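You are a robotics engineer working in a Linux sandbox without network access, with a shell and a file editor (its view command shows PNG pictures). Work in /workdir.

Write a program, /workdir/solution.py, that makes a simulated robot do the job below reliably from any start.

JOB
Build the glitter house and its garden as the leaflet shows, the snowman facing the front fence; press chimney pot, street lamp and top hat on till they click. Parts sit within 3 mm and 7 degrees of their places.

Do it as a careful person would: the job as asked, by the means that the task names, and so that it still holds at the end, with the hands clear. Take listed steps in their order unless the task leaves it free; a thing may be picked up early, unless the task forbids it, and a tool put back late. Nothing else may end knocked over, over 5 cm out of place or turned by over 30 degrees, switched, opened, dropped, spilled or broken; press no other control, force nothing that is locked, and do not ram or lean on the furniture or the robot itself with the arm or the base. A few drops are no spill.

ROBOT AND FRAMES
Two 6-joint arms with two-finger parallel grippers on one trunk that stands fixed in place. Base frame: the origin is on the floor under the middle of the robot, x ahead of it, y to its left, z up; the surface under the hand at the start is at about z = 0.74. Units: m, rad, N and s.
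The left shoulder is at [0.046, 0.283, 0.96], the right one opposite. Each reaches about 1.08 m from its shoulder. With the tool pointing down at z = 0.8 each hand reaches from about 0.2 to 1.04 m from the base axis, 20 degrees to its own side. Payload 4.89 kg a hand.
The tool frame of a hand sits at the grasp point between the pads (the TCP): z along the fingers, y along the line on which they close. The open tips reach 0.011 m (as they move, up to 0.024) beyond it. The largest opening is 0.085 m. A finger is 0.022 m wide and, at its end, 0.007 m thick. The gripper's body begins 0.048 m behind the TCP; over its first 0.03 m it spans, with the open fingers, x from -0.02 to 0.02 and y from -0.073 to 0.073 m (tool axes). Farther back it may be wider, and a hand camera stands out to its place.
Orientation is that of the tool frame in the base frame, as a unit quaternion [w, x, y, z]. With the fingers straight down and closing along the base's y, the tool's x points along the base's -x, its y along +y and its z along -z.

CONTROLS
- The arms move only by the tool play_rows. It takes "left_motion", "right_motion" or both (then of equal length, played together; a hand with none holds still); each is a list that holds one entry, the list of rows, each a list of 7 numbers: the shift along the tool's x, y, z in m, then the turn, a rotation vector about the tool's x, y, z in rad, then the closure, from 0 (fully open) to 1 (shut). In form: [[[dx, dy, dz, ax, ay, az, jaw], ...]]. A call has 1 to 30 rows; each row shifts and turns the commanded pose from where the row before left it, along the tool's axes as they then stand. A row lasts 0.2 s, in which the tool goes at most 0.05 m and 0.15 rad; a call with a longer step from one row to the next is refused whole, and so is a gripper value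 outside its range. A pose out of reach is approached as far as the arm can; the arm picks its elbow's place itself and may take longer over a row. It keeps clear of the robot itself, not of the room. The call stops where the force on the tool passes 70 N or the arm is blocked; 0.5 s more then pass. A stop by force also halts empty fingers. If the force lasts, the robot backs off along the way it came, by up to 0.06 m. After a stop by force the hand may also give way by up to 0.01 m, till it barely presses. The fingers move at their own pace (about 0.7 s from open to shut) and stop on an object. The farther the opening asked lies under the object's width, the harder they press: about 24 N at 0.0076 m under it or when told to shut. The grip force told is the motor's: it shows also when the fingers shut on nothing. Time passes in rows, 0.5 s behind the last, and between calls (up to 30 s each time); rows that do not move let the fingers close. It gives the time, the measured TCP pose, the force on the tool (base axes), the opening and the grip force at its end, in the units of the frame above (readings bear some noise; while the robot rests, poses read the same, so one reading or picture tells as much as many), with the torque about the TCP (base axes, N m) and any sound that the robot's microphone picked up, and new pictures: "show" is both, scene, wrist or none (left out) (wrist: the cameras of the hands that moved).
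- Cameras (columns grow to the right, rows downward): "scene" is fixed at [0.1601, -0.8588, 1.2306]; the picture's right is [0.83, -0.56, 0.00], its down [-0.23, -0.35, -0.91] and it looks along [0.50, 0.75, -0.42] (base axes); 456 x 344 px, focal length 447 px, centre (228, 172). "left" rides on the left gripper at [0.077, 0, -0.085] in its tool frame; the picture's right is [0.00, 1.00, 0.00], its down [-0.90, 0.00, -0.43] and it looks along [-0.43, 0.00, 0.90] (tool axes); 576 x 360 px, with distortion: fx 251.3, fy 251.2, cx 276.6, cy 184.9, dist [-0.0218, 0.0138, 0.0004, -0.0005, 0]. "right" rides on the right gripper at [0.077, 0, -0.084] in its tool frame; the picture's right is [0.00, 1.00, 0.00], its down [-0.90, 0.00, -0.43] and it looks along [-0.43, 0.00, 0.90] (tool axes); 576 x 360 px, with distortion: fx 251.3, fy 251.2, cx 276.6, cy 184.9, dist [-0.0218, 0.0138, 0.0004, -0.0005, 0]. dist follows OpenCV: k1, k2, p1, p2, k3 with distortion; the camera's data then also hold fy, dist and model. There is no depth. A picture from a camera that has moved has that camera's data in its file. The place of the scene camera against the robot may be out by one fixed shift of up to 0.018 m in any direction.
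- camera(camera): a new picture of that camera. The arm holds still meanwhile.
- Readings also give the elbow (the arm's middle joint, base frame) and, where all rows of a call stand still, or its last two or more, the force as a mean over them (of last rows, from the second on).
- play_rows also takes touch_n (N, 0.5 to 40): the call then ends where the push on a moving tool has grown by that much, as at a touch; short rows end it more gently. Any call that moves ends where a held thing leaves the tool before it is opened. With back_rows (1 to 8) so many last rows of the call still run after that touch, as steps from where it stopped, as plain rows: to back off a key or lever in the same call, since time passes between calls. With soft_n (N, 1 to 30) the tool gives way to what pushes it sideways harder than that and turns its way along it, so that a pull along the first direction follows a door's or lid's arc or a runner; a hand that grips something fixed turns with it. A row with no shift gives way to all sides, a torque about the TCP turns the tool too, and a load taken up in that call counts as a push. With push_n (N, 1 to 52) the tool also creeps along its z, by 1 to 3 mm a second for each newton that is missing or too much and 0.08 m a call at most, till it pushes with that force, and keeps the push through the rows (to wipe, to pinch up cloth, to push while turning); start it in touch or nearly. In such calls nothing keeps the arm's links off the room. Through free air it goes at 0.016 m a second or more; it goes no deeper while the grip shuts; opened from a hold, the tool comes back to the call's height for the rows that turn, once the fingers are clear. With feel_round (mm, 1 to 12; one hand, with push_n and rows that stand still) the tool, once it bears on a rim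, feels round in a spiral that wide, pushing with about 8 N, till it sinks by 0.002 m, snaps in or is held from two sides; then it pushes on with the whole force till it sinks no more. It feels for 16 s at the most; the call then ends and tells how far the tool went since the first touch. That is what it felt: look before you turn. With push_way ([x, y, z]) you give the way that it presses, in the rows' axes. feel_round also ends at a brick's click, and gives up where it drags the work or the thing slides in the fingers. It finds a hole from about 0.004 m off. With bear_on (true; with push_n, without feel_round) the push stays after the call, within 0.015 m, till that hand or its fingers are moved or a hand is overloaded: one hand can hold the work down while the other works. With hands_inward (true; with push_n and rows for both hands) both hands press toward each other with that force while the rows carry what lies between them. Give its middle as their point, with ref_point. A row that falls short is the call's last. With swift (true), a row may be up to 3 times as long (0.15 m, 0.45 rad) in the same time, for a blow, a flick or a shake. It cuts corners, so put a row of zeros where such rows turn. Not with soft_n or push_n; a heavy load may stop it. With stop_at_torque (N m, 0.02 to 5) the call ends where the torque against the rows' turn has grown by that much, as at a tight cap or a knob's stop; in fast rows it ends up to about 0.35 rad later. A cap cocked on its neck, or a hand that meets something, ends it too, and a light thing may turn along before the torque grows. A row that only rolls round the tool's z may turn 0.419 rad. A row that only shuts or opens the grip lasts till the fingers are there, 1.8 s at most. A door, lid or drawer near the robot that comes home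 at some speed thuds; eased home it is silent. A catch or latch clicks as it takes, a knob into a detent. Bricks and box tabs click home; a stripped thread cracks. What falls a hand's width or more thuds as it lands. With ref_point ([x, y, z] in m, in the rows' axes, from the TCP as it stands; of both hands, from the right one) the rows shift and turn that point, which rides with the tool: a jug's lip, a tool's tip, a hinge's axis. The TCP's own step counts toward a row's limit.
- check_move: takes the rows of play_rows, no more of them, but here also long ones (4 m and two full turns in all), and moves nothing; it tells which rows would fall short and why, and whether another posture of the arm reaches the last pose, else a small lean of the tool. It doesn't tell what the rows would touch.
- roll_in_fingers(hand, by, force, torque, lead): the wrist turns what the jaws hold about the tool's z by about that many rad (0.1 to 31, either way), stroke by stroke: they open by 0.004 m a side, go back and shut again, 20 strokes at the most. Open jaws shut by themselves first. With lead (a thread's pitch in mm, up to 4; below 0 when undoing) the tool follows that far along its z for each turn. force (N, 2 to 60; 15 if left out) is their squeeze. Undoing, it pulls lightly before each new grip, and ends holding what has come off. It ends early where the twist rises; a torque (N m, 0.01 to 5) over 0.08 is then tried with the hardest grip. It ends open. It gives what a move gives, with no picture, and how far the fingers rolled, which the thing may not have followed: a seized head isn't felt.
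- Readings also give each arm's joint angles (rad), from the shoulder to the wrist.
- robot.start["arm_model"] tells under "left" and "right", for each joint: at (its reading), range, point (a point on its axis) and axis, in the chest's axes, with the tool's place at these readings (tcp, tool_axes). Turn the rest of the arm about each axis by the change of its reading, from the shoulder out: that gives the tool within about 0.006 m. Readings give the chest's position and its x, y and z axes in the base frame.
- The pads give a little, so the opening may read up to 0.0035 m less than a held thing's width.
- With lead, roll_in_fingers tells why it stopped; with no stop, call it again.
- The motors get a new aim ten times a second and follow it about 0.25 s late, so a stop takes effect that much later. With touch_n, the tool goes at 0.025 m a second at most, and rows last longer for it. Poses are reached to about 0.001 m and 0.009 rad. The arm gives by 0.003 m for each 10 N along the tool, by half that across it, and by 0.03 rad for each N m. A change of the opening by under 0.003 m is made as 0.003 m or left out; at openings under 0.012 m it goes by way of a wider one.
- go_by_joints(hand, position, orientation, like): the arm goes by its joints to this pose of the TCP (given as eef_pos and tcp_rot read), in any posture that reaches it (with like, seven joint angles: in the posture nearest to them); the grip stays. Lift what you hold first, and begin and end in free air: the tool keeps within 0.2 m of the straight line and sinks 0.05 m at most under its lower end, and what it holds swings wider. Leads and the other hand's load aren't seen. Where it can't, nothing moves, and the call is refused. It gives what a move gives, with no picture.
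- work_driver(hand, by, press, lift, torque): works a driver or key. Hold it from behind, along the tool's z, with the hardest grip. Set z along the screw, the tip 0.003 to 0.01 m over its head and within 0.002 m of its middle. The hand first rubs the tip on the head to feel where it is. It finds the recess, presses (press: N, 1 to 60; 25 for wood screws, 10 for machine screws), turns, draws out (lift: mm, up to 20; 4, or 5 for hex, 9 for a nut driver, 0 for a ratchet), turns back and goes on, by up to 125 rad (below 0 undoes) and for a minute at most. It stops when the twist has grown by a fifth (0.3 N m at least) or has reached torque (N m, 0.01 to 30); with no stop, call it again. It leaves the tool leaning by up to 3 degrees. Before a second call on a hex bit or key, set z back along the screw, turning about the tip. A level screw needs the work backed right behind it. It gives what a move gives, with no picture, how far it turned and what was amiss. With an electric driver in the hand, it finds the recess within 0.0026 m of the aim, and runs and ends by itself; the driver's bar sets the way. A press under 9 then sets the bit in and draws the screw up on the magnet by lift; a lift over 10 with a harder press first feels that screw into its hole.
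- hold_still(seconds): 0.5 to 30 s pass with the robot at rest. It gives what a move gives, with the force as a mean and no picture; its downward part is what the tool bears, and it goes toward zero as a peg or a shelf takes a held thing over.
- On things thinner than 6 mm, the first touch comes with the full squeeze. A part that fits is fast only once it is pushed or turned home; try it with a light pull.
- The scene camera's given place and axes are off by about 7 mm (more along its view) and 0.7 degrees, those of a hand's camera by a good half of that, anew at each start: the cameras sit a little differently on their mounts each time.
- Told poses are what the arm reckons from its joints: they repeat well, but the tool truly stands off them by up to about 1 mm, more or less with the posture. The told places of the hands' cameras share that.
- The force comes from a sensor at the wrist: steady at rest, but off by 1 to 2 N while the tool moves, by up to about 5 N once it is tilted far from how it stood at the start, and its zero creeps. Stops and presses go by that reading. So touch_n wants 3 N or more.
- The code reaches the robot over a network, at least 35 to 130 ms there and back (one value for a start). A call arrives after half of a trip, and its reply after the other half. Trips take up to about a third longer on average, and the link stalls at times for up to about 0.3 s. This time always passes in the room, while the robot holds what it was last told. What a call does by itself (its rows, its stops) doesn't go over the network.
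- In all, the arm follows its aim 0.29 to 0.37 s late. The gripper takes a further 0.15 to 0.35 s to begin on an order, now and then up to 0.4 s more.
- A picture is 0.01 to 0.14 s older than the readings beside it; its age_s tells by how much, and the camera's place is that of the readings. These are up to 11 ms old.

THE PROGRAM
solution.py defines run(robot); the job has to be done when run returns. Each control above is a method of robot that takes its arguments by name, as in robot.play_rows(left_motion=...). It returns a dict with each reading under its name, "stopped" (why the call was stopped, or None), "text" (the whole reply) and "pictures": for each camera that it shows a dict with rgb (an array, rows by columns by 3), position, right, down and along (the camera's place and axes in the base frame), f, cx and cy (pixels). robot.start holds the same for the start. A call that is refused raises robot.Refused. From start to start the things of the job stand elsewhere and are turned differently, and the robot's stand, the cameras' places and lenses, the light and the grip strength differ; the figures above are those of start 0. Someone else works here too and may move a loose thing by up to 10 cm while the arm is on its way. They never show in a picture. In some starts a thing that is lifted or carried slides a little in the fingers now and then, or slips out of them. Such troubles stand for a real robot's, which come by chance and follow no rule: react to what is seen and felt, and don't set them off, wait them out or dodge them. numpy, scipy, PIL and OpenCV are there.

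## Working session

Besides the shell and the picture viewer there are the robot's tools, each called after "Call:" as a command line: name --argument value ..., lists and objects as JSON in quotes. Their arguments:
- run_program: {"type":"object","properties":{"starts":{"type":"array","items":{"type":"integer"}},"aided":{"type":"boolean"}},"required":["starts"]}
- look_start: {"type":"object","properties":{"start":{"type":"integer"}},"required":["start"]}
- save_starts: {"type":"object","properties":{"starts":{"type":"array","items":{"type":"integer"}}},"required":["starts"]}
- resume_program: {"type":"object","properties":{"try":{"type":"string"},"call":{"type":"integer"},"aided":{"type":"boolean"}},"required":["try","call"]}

Start 0 reads:
time: 0.0
left_eef_pos: [0.627, 0.2282, 0.9914]
left_tcp_rot: [0.0, 0.0, 1.0, 0.0]
left_ft_force: [-0.2, 0.0, 0.2]
left_torque: [-0.01, -0.03, 0.0]
left_finger_gap: 0.0853
left_gripper_force: 0.0
left_joint angles: [0.099, 0.276, 0.0, 1.648, 1.923, 1.571, 0.099]
left_elbow: [0.174, 0.4011, 1.3689]
right_eef_pos: [0.6404, -0.2647, 1.0722]
right_tcp_rot: [0.0, 0.0, 1.0, 0.0]
right_ft_force: [0.0, -0.1, 0.4]
right_torque: [0.01, 0.0, 0.0]
right_finger_gap: 0.0853
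right_gripper_force: 0.1
right_joint angles: [0.037, 0.234, 0.0, 1.489, 1.723, 1.571, 0.037]
right_elbow: [0.158, -0.4091, 1.3729]
chest position: [0.0001, -0.0001, 0.9598]
chest axes: [[1.0, -0.0004, 0.0], [0.0004, 1.0, 0.0], [0.0, 0.0, 1.0]]
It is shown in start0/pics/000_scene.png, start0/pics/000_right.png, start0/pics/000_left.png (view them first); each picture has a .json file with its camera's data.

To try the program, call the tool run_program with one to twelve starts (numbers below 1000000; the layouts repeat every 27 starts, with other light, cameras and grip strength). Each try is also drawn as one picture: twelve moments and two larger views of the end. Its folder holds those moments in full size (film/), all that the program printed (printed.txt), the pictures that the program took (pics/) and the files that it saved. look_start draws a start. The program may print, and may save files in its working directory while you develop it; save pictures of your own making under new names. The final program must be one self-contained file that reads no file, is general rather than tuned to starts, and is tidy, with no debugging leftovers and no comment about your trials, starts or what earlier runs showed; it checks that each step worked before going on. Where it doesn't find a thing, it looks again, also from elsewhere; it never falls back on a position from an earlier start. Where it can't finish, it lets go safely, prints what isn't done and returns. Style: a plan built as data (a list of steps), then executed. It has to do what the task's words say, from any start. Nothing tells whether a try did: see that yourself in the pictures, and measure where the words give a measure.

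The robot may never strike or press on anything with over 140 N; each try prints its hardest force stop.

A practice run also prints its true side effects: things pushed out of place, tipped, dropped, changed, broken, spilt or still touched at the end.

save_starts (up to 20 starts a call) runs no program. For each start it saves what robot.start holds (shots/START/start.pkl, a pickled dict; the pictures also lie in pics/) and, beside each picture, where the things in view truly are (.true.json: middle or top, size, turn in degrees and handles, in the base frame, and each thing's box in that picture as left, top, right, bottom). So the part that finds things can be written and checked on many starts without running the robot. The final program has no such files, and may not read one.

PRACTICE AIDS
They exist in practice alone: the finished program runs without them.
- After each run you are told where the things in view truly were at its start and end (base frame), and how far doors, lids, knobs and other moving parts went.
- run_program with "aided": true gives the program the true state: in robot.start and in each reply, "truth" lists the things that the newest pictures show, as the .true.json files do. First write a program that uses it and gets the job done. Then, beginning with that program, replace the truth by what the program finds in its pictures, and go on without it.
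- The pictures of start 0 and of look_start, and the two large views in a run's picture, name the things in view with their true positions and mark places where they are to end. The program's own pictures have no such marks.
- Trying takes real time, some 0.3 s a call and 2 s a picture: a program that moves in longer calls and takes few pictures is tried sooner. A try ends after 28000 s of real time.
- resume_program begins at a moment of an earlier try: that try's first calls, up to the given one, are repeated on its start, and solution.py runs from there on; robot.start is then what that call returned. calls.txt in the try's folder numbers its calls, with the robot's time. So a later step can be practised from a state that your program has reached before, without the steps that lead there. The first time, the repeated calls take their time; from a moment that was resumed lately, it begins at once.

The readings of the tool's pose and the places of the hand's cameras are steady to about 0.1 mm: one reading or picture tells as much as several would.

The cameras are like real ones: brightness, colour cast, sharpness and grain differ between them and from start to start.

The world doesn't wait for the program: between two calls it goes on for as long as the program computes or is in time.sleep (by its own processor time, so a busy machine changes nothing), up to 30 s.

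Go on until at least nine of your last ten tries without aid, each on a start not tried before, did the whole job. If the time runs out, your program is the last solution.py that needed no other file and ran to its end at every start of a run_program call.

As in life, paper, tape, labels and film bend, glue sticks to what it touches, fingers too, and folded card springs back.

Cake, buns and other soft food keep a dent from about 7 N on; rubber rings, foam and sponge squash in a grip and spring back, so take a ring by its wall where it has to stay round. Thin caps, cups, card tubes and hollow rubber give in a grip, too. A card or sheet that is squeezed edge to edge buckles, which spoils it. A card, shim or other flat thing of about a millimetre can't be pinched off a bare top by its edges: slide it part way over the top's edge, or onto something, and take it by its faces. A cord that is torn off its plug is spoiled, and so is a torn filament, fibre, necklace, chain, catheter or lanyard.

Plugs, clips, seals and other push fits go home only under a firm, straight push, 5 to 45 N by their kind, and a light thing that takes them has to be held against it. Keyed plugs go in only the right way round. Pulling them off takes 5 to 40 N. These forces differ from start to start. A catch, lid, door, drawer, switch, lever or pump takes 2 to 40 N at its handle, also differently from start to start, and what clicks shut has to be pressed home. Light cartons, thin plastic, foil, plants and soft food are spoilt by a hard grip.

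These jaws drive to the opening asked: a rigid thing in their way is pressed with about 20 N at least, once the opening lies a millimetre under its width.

```bash
cd /workdir; ls -laR . | head -50; cat start0/pics/*.json; nproc; free -g; python3 -c "import numpy, scipy, cv2, PIL, sys; print(sys.version, numpy.__version__, scipy.__version__, cv2.__version__, PIL.__version__)"
```

```text
.:
total 16
drwxr-xr-x  4 agent agent 4096 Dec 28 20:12 .
drwxr-xr-x 22 root  root  4096 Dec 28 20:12 ..
drwxr-xr-x  2 agent agent 4096 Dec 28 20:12 pics
drwxr-xr-x  3 agent agent 4096 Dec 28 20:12 start0

./pics:
total 8
drwxr-xr-x 2 agent agent 4096 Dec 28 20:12 .
drwxr-xr-x 4 agent agent 4096 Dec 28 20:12 ..

./start0:
total 12
drwxr-xr-x 3 agent agent 4096 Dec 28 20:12 .
drwxr-xr-x 4 agent agent 4096 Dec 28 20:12 ..
drwxr-xr-x 2 agent agent 4096 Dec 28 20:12 pics

./start0/pics:
total 1024
drwxr-xr-x 2 agent agent   4096 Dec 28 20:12 .
drwxr-xr-x 3 agent agent   4096 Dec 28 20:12 ..
-rw-r--r-- 1 agent agent    271 Jan  1  1970 000_left.json
-rw-r--r-- 1 agent agent 334423 Jan  1  1970 000_left.png
-rw-r--r-- 1 agent agent    273 Jan  1  1970 000_right.json
-rw-r--r-- 1 agent agent 369091 Jan  1  1970 000_right.png
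-rw-r--r-- 1 agent agent    199 Jan  1  1970 000_scene.json
-rw-r--r-- 1 agent agent 319050 Jan  1  1970 000_scene.png
{"position": [0.5512, 0.229, 1.0758], "right": [0.0019, 1.0, -0.0], "down": [0.9032, -0.0017, 0.4292], "along": [0.4292, -0.0009, -0.9032], "f": 251.3, "cx": 276.6, "cy": 184.9, "fy": 251.2, "dist": [-0.0218, 0.0138, 0.0004, -0.0005, 0], "model": "radial", "age_s": 0.05}{"position": [0.564, -0.2645, 1.1557], "right": [0.0017, 1.0, 0.0001], "down": [0.903, -0.0016, 0.4297], "along": [0.4297, -0.0006, -0.903], "f": 251.3, "cx": 276.6, "cy": 184.9, "fy": 251.2, "dist": [-0.0218, 0.0138, 0.0004, -0.0005, 0], "model": "radial", "age_s": 0.037}{"position": [0.1601, -0.8588, 1.2306], "right": [0.8306, -0.5569, 0.0], "down": [-0.2349, -0.3504, -0.9067], "along": [0.5049, 0.7531, -0.4218], "f": 447.3, "cx": 228.0, "cy": 172.0, "age_s": 0.035}2
               total        used        free      shared  buff/cache   available
Mem:               3           0           3           0           0           3
Swap:              0           0           0
3.13.15 (main, Aug  5 2026, 12:25:43) [GCC 15.3.0] 2.3.5 1.16.1 4.12.0 12.3.0
```

View /workdir/start0/pics/000_scene.png

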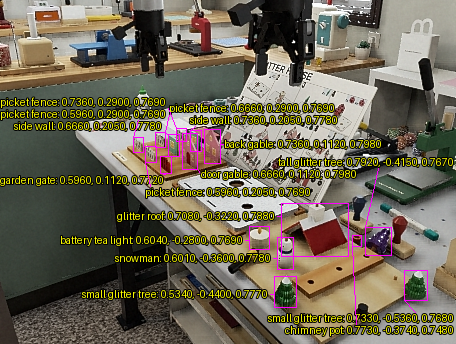

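View /workdir/start0/pics/000_right.png

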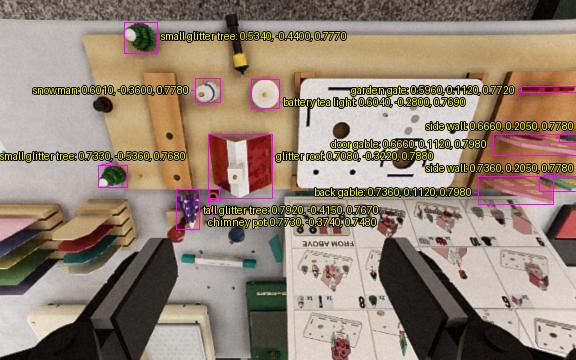

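View /workdir/start0/pics/000_left.png

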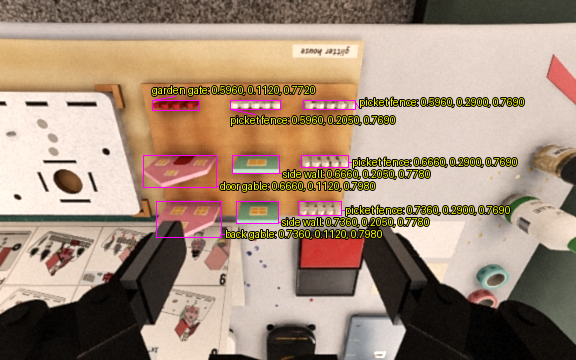

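Call:
save_starts --starts '[0,1,2,3,4,5,6,7,8,9,10,11,12,13,14,15,16,17,18,19]'

```text
shots/0: start.pkl, pics/000_scene.true.json, pics/000_right.true.json, pics/000_left.true.json
shots/1: start.pkl, pics/000_scene.true.json, pics/000_right.true.json, pics/000_left.true.json
shots/2: start.pkl, pics/000_scene.true.json, pics/000_right.true.json, pics/000_left.true.json
shots/3: start.pkl, pics/000_scene.true.json, pics/000_right.true.json, pics/000_left.true.json
shots/4: start.pkl, pics/000_scene.true.json, pics/000_right.true.json, pics/000_left.true.json
shots/5: start.pkl, pics/000_scene.true.json, pics/000_right.true.json, pics/000_left.true.json
shots/6: start.pkl, pics/000_scene.true.json, pics/000_right.true.json, pics/000_left.true.json
shots/7: start.pkl, pics/000_scene.true.json, pics/000_right.true.json, pics/000_left.true.json
shots/8: start.pkl, pics/000_scene.true.json, pics/000_right.true.json, pics/000_left.true.json
shots/9: start.pkl, pics/000_scene.true.json, pics/000_right.true.json, pics/000_left.true.json
shots/10: start.pkl, pics/000_scene.true.json, pics/000_right.true.json, pics/000_left.true.json
shots/11: start.pkl, pics/000_scene.true.json, pics/000_right.true.json, pics/000_left.true.json
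shots/12: start.pkl, pics/000_scene.true.json, pics/000_right.true.json, pics/000_left.true.json
shots/13: start.pkl, pics/000_scene.true.json, pics/000_right.true.json, pics/000_left.true.json
shots/14: start.pkl, pics/000_scene.true.json, pics/000_right.true.json, pics/000_left.true.json
shots/15: start.pkl, pics/000_scene.true.json, pics/000_right.true.json, pics/000_left.true.json
shots/16: start.pkl, pics/000_scene.true.json, pics/000_right.true.json, pics/000_left.true.json
shots/17: start.pkl, pics/000_scene.true.json, pics/000_right.true.json, pics/000_left.true.json
shots/18: start.pkl, pics/000_scene.true.json, pics/000_right.true.json, pics/000_left.true.json
shots/19: start.pkl, pics/000_scene.true.json, pics/000_right.true.json, pics/000_left.true.json
```

Call:
look_start --start 1

```text
time: 0.0
left_eef_pos: [0.5429, 0.4515, 0.9965]
left_tcp_rot: [0.0, 0.0, 1.0, 0.0]
left_ft_force: [0.0, -0.2, 0.2]
left_torque: [0.02, 0.0, 0.01]
left_finger_gap: 0.0852
left_gripper_force: 0.0
left_joint angles: [-0.347, 0.003, 0.0, 1.951, 1.953, 1.571, -0.347]
left_elbow: [0.0638, 0.4141, 1.3849]
right_eef_pos: [0.5849, -0.1228, 1.0681]
right_tcp_rot: [0.0, 0.0, 1.0, 0.0]
right_ft_force: [0.1, -0.1, 0.1]
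right_torque: [0.01, 0.02, 0.0]
right_finger_gap: 0.0852
right_gripper_force: 0.1
right_joint angles: [0.291, 0.241, 0.0, 1.491, 1.731, 1.571, 0.291]
right_elbow: [0.1549, -0.3842, 1.3731]
chest position: [0.0001, 0.0001, 0.9601]
chest axes: [[1.0, -0.0004, 0.0], [0.0004, 1.0, 0.0], [0.0, 0.0, 1.0]]
pictures: runs/002_start1/pics/000_scene.png, runs/002_start1/pics/000_right.png, runs/002_start1/pics/000_left.png
```

```bash
cd /workdir; ls -R shots/0 runs; for c in scene right left; do echo; echo $c; cat shots/0/pics/000_$c.true.json; done; python3 -c "
import pickle
d=pickle.load(open('shots/0/start.pkl','rb'))
for k,v in d.items():
    if k=='pictures':
        for c,p in v.items(): print(c,{a:(b if a!='rgb' else b.shape) for a,b in p.items()})
    else: print(k,v)
"
```

```text
runs:
002_start1

runs/002_start1:
pics

runs/002_start1/pics:
000_left.json
000_left.png
000_right.json
000_right.png
000_scene.json
000_scene.png

shots/0:
pics
start.pkl

shots/0/pics:
000_left.json
000_left.png
000_left.true.json
000_right.json
000_right.png
000_right.true.json
000_scene.json
000_scene.png
000_scene.true.json

scene
{"time_s": 0.0, "things": [{"name": "side wall", "centre": [0.736, 0.205, 0.778], "size": [0.054, 0.005, 0.058], "yaw": -90.0, "tilt": 0, "foot_top_z": [0.749, 0.807], "box": [190, 130, 201, 151]}, {"name": "side wall", "centre": [0.666, 0.205, 0.778], "size": [0.054, 0.005, 0.058], "yaw": -90.0, "tilt": 0, "foot_top_z": [0.749, 0.807], "box": [168, 134, 179, 156]}, {"name": "back gable", "centre": [0.736, 0.112, 0.798], "size": [0.074, 0.005, 0.097], "yaw": -90.0, "tilt": 0, "foot_top_z": [0.749, 0.846], "box": [204, 129, 220, 163]}, {"name": "door gable", "centre": [0.666, 0.112, 0.798], "size": [0.074, 0.005, 0.097], "yaw": -90.0, "tilt": 0, "foot_top_z":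 [0.749, 0.846], "box": [182, 133, 197, 169]}, {"name": "garden gate", "centre": [0.596, 0.112, 0.772], "size": [0.046, 0.005, 0.046], "yaw": -90.0, "tilt": 0, "foot_top_z": [0.749, 0.795], "box": [160, 156, 171, 173]}, {"name": "picket fence", "centre": [0.596, 0.205, 0.769], "size": [0.056, 0.005, 0.039], "yaw": -90.0, "tilt": 0, "foot_top_z": [0.749, 0.788], "box": [145, 146, 156, 162]}, {"name": "picket fence", "centre": [0.596, 0.29, 0.769], "size": [0.056, 0.005, 0.039], "yaw": -90.0, "tilt": 0, "foot_top_z": [0.749, 0.788], "box": [133, 137, 143, 152]}, {"name": "picket fence", "centre": [0.666, 0.29, 0.769], "size": [0.056, 0.005, 0.039], "yaw": -90.0, "tilt": 0, "foot_top_z": [0.749, 0.788], "box": [155, 132, 165, 147]}, {"name": "picket fence", "centre": [0.736, 0.29, 0.769], "size": [0.056, 0.005, 0.039], "yaw": -90.0, "tilt": 0, "foot_top_z": [0.749, 0.788], "box": [176, 128, 186, 141]}, {"name": "small glitter tree", "centre": [0.534, -0.44, 0.777], "size": [0.033, 0.033, 0.056], "yaw": -29.0, "tilt": 0, "foot_top_z": [0.749, 0.805], "box": [274, 276, 296, 307]}, {"name": "small glitter tree", "centre": [0.733, -0.536, 0.768], "size": [0.033, 0.033, 0.056], "yaw": -26.0, "tilt": 0, "foot_top_z": [0.74, 0.796], "box": [404, 270, 427, 300]}, {"name": "tall glitter tree", "centre": [0.792, -0.415, 0.767], "size": [0.037, 0.037, 0.068], "yaw": -75.0, "tilt": 63, "foot_top_z": [0.733, 0.802], "box": [365, 227, 391, 255]}, {"name": "battery tea light", "centre": [0.604, -0.28, 0.769], "size": [0.038, 0.038, 0.04], "yaw": 149.0, "tilt": 0, "foot_top_z": [0.749, 0.789], "box": [249, 226, 269, 249]}, {"name": "glitter roof", "centre": [0.708, -0.322, 0.788], "size": [0.1, 0.086, 0.078], "yaw": -90.0, "tilt": 0, "foot_top_z": [0.749, 0.827], "box": [281, 203, 348, 256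]}, {"name": "snowman", "centre": [0.601, -0.36, 0.778], "size": [0.026, 0.026, 0.059], "yaw": -90.0, "tilt": 0, "foot_top_z": [0.749, 0.808], "box": [277, 237, 293, 269]}, {"name": "chimney pot", "centre": [0.773, -0.374, 0.748], "size": [0.015, 0.015, 0.016], "yaw": 173.0, "tilt": 0, "foot_top_z": [0.74, 0.756], "box": [352, 235, 361, 246]}]}
right
{"time_s": 0.0, "things": [{"name": "side wall", "centre": [0.736, 0.205, 0.778], "size": [0.054, 0.005, 0.058], "yaw": -90.0, "tilt": 0, "foot_top_z": [0.749, 0.807], "box": [539, 176, 578, 191]}, {"name": "side wall", "centre": [0.666, 0.205, 0.778], "size": [0.054, 0.005, 0.058], "yaw": -90.0, "tilt": 0, "foot_top_z": [0.749, 0.807], "box": [559, 134, 579, 142]}, {"name": "back gable", "centre": [0.736, 0.112, 0.798], "size": [0.074, 0.005, 0.097], "yaw": -90.0, "tilt": 0, "foot_top_z": [0.749, 0.846], "box": [478, 176, 553, 204]}, {"name": "door gable", "centre": [0.666, 0.112, 0.798], "size": [0.074, 0.005, 0.097], "yaw": -90.0, "tilt": 0, "foot_top_z": [0.749, 0.846], "box": [493, 134, 579, 155]}, {"name": "garden gate", "centre": [0.596, 0.112, 0.772], "size": [0.046, 0.005, 0.046], "yaw": -90.0, "tilt": 0, "foot_top_z": [0.749, 0.795], "box": [521, 86, 576, 92]}, {"name": "picket fence", "centre": [0.596, 0.205, 0.769], "size": [0.056, 0.005, 0.039], "yaw": -90.0, "tilt": 0, "foot_top_z": [0.749, 0.788]}, {"name": "picket fence", "centre": [0.596, 0.29, 0.769], "size": [0.056, 0.005, 0.039], "yaw": -90.0, "tilt": 0, "foot_top_z": [0.749, 0.788]}, {"name": "picket fence", "centre": [0.666, 0.29, 0.769], "size": [0.056, 0.005, 0.039], "yaw": -90.0, "tilt": 0, "foot_top_z": [0.749, 0.788]}, {"name": "picket fence", "centre": [0.736, 0.29, 0.769], "size": [0.056, 0.005, 0.039], "yaw": -90.0, "tilt": 0, "foot_top_z": [0.749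, 0.788]}, {"name": "small glitter tree", "centre": [0.534, -0.44, 0.777], "size": [0.033, 0.033, 0.056], "yaw": -29.0, "tilt": 0, "foot_top_z": [0.749, 0.805], "box": [124, 22, 157, 53]}, {"name": "small glitter tree", "centre": [0.733, -0.536, 0.768], "size": [0.033, 0.033, 0.056], "yaw": -26.0, "tilt": 0, "foot_top_z": [0.74, 0.796], "box": [98, 165, 127, 187]}, {"name": "tall glitter tree", "centre": [0.792, -0.415, 0.767], "size": [0.037, 0.037, 0.068], "yaw": -75.0, "tilt": 63, "foot_top_z": [0.733, 0.802], "box": [176, 189, 199, 229]}, {"name": "battery tea light", "centre": [0.604, -0.28, 0.769], "size": [0.038, 0.038, 0.04], "yaw": 149.0, "tilt": 0, "foot_top_z": [0.749, 0.789], "box": [251, 79, 279, 108]}, {"name": "glitter roof", "centre": [0.708, -0.322, 0.788], "size": [0.1, 0.086, 0.078], "yaw": -90.0, "tilt": 0, "foot_top_z": [0.749, 0.827], "box": [208, 134, 272, 198]}, {"name": "snowman", "centre": [0.601, -0.36, 0.778], "size": [0.026, 0.026, 0.059], "yaw": -90.0, "tilt": 0, "foot_top_z": [0.749, 0.808], "box": [195, 78, 220, 102]}, {"name": "chimney pot", "centre": [0.773, -0.374, 0.748], "size": [0.015, 0.015, 0.016], "yaw": 173.0, "tilt": 0, "foot_top_z": [0.74, 0.756], "box": [208, 189, 219, 201]}]}
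left
{"time_s": 0.0, "things": [{"name": "side wall", "centre": [0.736, 0.205, 0.778], "size": [0.054, 0.005, 0.058], "yaw": -90.0, "tilt": 0, "foot_top_z": [0.749, 0.807], "box": [236, 201, 278, 223]}, {"name": "side wall", "centre": [0.666, 0.205, 0.778], "size": [0.054, 0.005, 0.058], "yaw": -90.0, "tilt": 0, "foot_top_z": [0.749, 0.807], "box": [232, 155, 279, 173]}, {"name": "back gable", "centre": [0.736, 0.112, 0.798], "size": [0.074, 0.005, 0.097], "yaw": -90.0, "tilt": 0, "foot_top_z": [0.749, 0.846], "box": [156, 201, 221, 237]}, {"name": "door gable", "centre": [0.666, 0.112, 0.798], "size": [0.074, 0.005, 0.097], "yaw": -90.0, "tilt": 0, "foot_top_z": [0.749, 0.846], "box": [143, 155, 216, 187]}, {"name": "garden gate", "centre": [0.596, 0.112, 0.772], "size": [0.046, 0.005, 0.046], "yaw": -90.0, "tilt": 0, "foot_top_z": [0.749, 0.795], "box": [152, 100, 199, 110]}, {"name": "picket fence", "centre": [0.596, 0.205, 0.769], "size": [0.056, 0.005, 0.039], "yaw": -90.0, "tilt": 0, "foot_top_z": [0.749, 0.788], "box": [230, 100, 280, 109]}, {"name": "picket fence", "centre": [0.596, 0.29, 0.769], "size": [0.056, 0.005, 0.039], "yaw": -90.0, "tilt": 0, "foot_top_z": [0.749, 0.788], "box": [303, 100, 355, 109]}, {"name": "picket fence", "centre": [0.666, 0.29, 0.769], "size": [0.056, 0.005, 0.039], "yaw": -90.0, "tilt": 0, "foot_top_z": [0.749, 0.788], "box": [301, 155, 348, 167]}, {"name": "picket fence", "centre": [0.736, 0.29, 0.769], "size": [0.056, 0.005, 0.039], "yaw": -90.0, "tilt": 0, "foot_top_z": [0.749, 0.788], "box": [298, 201, 341, 215]}, {"name": "small glitter tree", "centre": [0.534, -0.44, 0.777], "size": [0.033, 0.033, 0.056], "yaw": -29.0, "tilt": 0, "foot_top_z": [0.749, 0.805]}, {"name": "small glitter tree", "centre": [0.733, -0.536, 0.768], "size":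 [0.033, 0.033, 0.056], "yaw": -26.0, "tilt": 0, "foot_top_z": [0.74, 0.796]}, {"name": "tall glitter tree", "centre": [0.792, -0.415, 0.767], "size": [0.037, 0.037, 0.068], "yaw": -75.0, "tilt": 63, "foot_top_z": [0.733, 0.802]}, {"name": "battery tea light", "centre": [0.604, -0.28, 0.769], "size": [0.038, 0.038, 0.04], "yaw": 149.0, "tilt": 0, "foot_top_z": [0.749, 0.789]}, {"name": "glitter roof", "centre": [0.708, -0.322, 0.788], "size": [0.1, 0.086, 0.078], "yaw": -90.0, "tilt": 0, "foot_top_z": [0.749, 0.827]}, {"name": "snowman", "centre": [0.601, -0.36, 0.778], "size": [0.026, 0.026, 0.059], "yaw": -90.0, "tilt": 0, "foot_top_z": [0.749, 0.808]}, {"name": "chimney pot", "centre": [0.773, -0.374, 0.748], "size": [0.015, 0.015, 0.016], "yaw": 173.0, "tilt": 0, "foot_top_z": [0.74, 0.756]}]}stopped None
text time: 0.0
left_eef_pos: [0.627, 0.2282, 0.9914]
left_tcp_rot: [0.0, 0.0, 1.0, 0.0]
left_ft_force: [-0.2, 0.0, 0.2]
left_torque: [-0.01, -0.03, 0.0]
left_finger_gap: 0.0853
left_gripper_force: 0.0
left_joint angles: [0.099, 0.276, 0.0, 1.648, 1.923, 1.571, 0.099]
left_elbow: [0.174, 0.4011, 1.3689]
right_eef_pos: [0.6404, -0.2647, 1.0722]
right_tcp_rot: [0.0, 0.0, 1.0, 0.0]
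right_ft_force: [0.0, -0.1, 0.4]
right_torque: [0.01, 0.0, 0.0]
right_finger_gap: 0.0853
right_gripper_force: 0.1
right_joint angles: [0.037, 0.234, 0.0, 1.489, 1.723, 1.571, 0.037]
right_elbow: [0.158, -0.4091, 1.3729]
chest position: [0.0001, -0.0001, 0.9598]
chest axes: [[1.0, -0.0004, 0.0], [0.0004, 1.0, 0.0], [0.0, 0.0, 1.0]]
time 0.0
left_eef_pos [0.627, 0.2282, 0.9914]
left_tcp_rot [0.0, 0.0, 1.0, 0.0]
left_ft_force [-0.2, 0.0, 0.2]
left_torque [-0.01, -0.03, 0.0]
left_finger_gap 0.0853
left_gripper_force 0.0
left_joint angles [0.099, 0.276, 0.0, 1.648, 1.923, 1.571, 0.099]
left_elbow [0.174, 0.4011, 1.3689]
right_eef_pos [0.6404, -0.2647, 1.0722]
right_tcp_rot [0.0, 0.0, 1.0, 0.0]
right_ft_force [0.0, -0.1, 0.4]
right_torque [0.01, 0.0, 0.0]
right_finger_gap 0.0853
right_gripper_force 0.1
right_joint angles [0.037, 0.234, 0.0, 1.489, 1.723, 1.571, 0.037]
right_elbow [0.158, -0.4091, 1.3729]
chest position [0.0001, -0.0001, 0.9598]
chest axes [[1.0, -0.0004, 0.0], [0.0004, 1.0, 0.0], [0.0, 0.0, 1.0]]
scene {'position': array([ 0.1601, -0.8588,  1.2306]), 'right': array([ 0.8306, -0.5569,  0.    ]), 'down': array([-0.2349, -0.3504, -0.9067]), 'along': array([ 0.5049,  0.7531, -0.4218]), 'f': 447.3, 'cx': 228.0, 'cy': 172.0, 'age_s': 0.035, 'rgb': (344, 456, 3)}
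right {'position': array([ 0.564 , -0.2645,  1.1557]), 'right': array([1.7e-03, 1.0e+00, 1.0e-04]), 'down': array([ 0.903 , -0.0016,  0.4297]), 'along': array([ 4.297e-01, -6.000e-04, -9.030e-01]), 'f': 251.3, 'cx': 276.6, 'cy': 184.9, 'fy': 251.2, 'dist': array([-0.0218,  0.0138,  0.0004, -0.0005,  0.    ]), 'model': 'radial', 'age_s': 0.037, 'rgb': (360, 576, 3)}
left {'position': array([0.5512, 0.229 , 1.0758]), 'right': array([ 0.0019,  1.    , -0.    ]), 'down': array([ 0.9032, -0.0017,  0.4292]), 'along': array([ 4.292e-01, -9.000e-04, -9.032e-01]), 'f': 251.3, 'cx': 276.6, 'cy': 184.9, 'fy': 251.2, 'dist': array([-0.0218,  0.0138,  0.0004, -0.0005,  0.    ]), 'model': 'radial', 'age_s': 0.05, 'rgb': (360, 576, 3)}
arm_model {'left': {'at': [0.09966, 0.27524, 0.00017, 1.64829, 1.92318, 1.57045, 0.09931], 'range': [[-2.96706, 2.96706], [-1.65806, 1.95477], [0.0, 0.0], [0.03491, 2.86234], [-1.15192, 4.76475], [-2.96706, 2.96706], [-3.05433, 3.05433]], 'point': [[0.06, 0.42, 0.0], [0.0463, 0.2827, 0.0], [0.0463, 0.2827, 0.0], [0.1743, 0.4016, 0.409], [0.5403, 0.365, 0.2736], [0.5277, 0.2386, 0.2736], [0.6271, 0.2286, 0.1735]], 'axis': [[0.0, 0.0, -1.0], [0.0994, 0.995, 0.0], [0.0, 0.0, 0.0], [0.0994, 0.995, 0.0], [-0.0994, -0.995, 0.0], [0.995, -0.0994, -0.0004], [0.0004, 0.0003, 1.0]], 'slides': [False, False, False, False, False, False, False], 'tcp': [0.6271, 0.2286, 0.0315], 'tool_axes': [[-1.0, 0.0002, 0.0004], [0.0002, 1.0, -0.0003], [-0.0004, -0.0003, -1.0]]}, 'right': {'at': [0.037, 0.23318, 0.0, 1.48964, 1.72299, 1.57097, 0.03683], 'range': [[-2.96706, 2.96706], [-1.65806, 1.95477], [0.0, 0.0], [0.03491, 2.86234], [-1.15192, 4.76475], [-2.96706, 2.96706], [-3.05433, 3.05433]], 'point': [[0.06, -0.42, 0.0], [0.0549, -0.2821, 0.0], [0.0549, -0.2821, 0.0], [0.1579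, -0.4094, 0.4135], [0.5451, -0.395, 0.3541], [0.5404, -0.2681, 0.3541], [0.6403, -0.2644, 0.2541]], 'axis': [[0.0, 0.0, 1.0], [-0.037, 0.9993, 0.0], [0.0, 0.0, 0.0], [-0.037, 0.9993, 0.0], [0.037, -0.9993, 0.0], [-0.9993, -0.037, 0.0], [0.0, -0.0002, -1.0]], 'slides': [False, False, False, False, False, False, False], 'tcp': [0.6403, -0.2644, 0.1121], 'tool_axes': [[-1.0, -0.0003, 0.0], [-0.0003, 1.0, -0.0002], [0.0, -0.0002, -1.0]]}}
```

Call:
save_starts --starts '[20,21,22,23,24,25,26]'

```text
shots/20: start.pkl, pics/000_scene.true.json, pics/000_right.true.json, pics/000_left.true.json
shots/21: start.pkl, pics/000_scene.true.json, pics/000_right.true.json, pics/000_left.true.json
shots/22: start.pkl, pics/000_scene.true.json, pics/000_right.true.json, pics/000_left.true.json
shots/23: start.pkl, pics/000_scene.true.json, pics/000_right.true.json, pics/000_left.true.json
shots/24: start.pkl, pics/000_scene.true.json, pics/000_right.true.json, pics/000_left.true.json
shots/25: start.pkl, pics/000_scene.true.json, pics/000_right.true.json, pics/000_left.true.json
shots/26: start.pkl, pics/000_scene.true.json, pics/000_right.true.json, pics/000_left.true.json
```

```bash
cd /workdir; mkdir -p dev v; cat > dev/mont.py <<'E'
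import sys, cv2, numpy as np
def mont(files, cols, out, scale=1.0, labels=None):
    ims=[cv2.imread(f) if isinstance(f,str) else f for f in files]
    h=max(i.shape[0] for i in ims); w=max(i.shape[1] for i in ims)
    rows=(len(ims)+cols-1)//cols
    M=np.zeros((rows*h,cols*w,3),np.uint8)
    for k,i in enumerate(ims):
        i=i.copy()
        if labels: cv2.putText(i,str(labels[k]),(4,16),cv2.FONT_HERSHEY_SIMPLEX,0.55,(0,255,255),2)
        M[(k//cols)*h:(k//cols)*h+i.shape[0],(k%cols)*w:(k%cols)*w+i.shape[1]]=i
    if scale!=1: M=cv2.resize(M,None,fx=scale,fy=scale,interpolation=cv2.INTER_CUBIC if scale>1 else cv2.INTER_AREA)
    cv2.imwrite(out,M)
E
python3 -c "
import sys; sys.path.insert(0,'dev')
from mont import *
mont([f'shots/{i}/pics/000_scene.png' for i in range(12)],4,'v/a.png',labels=range(12))
mont([f'shots/{i}/pics/000_{c}.png' for i in range(1,7) for c in ('right','left')],3,'v/b.png',labels=[f'{i}{c}' for i in range(1,7) for c in 'RL'])
mont(['shots/0/pics/000_right.png'],1,'v/c.png',3)
"
```

```text
(no output)
```

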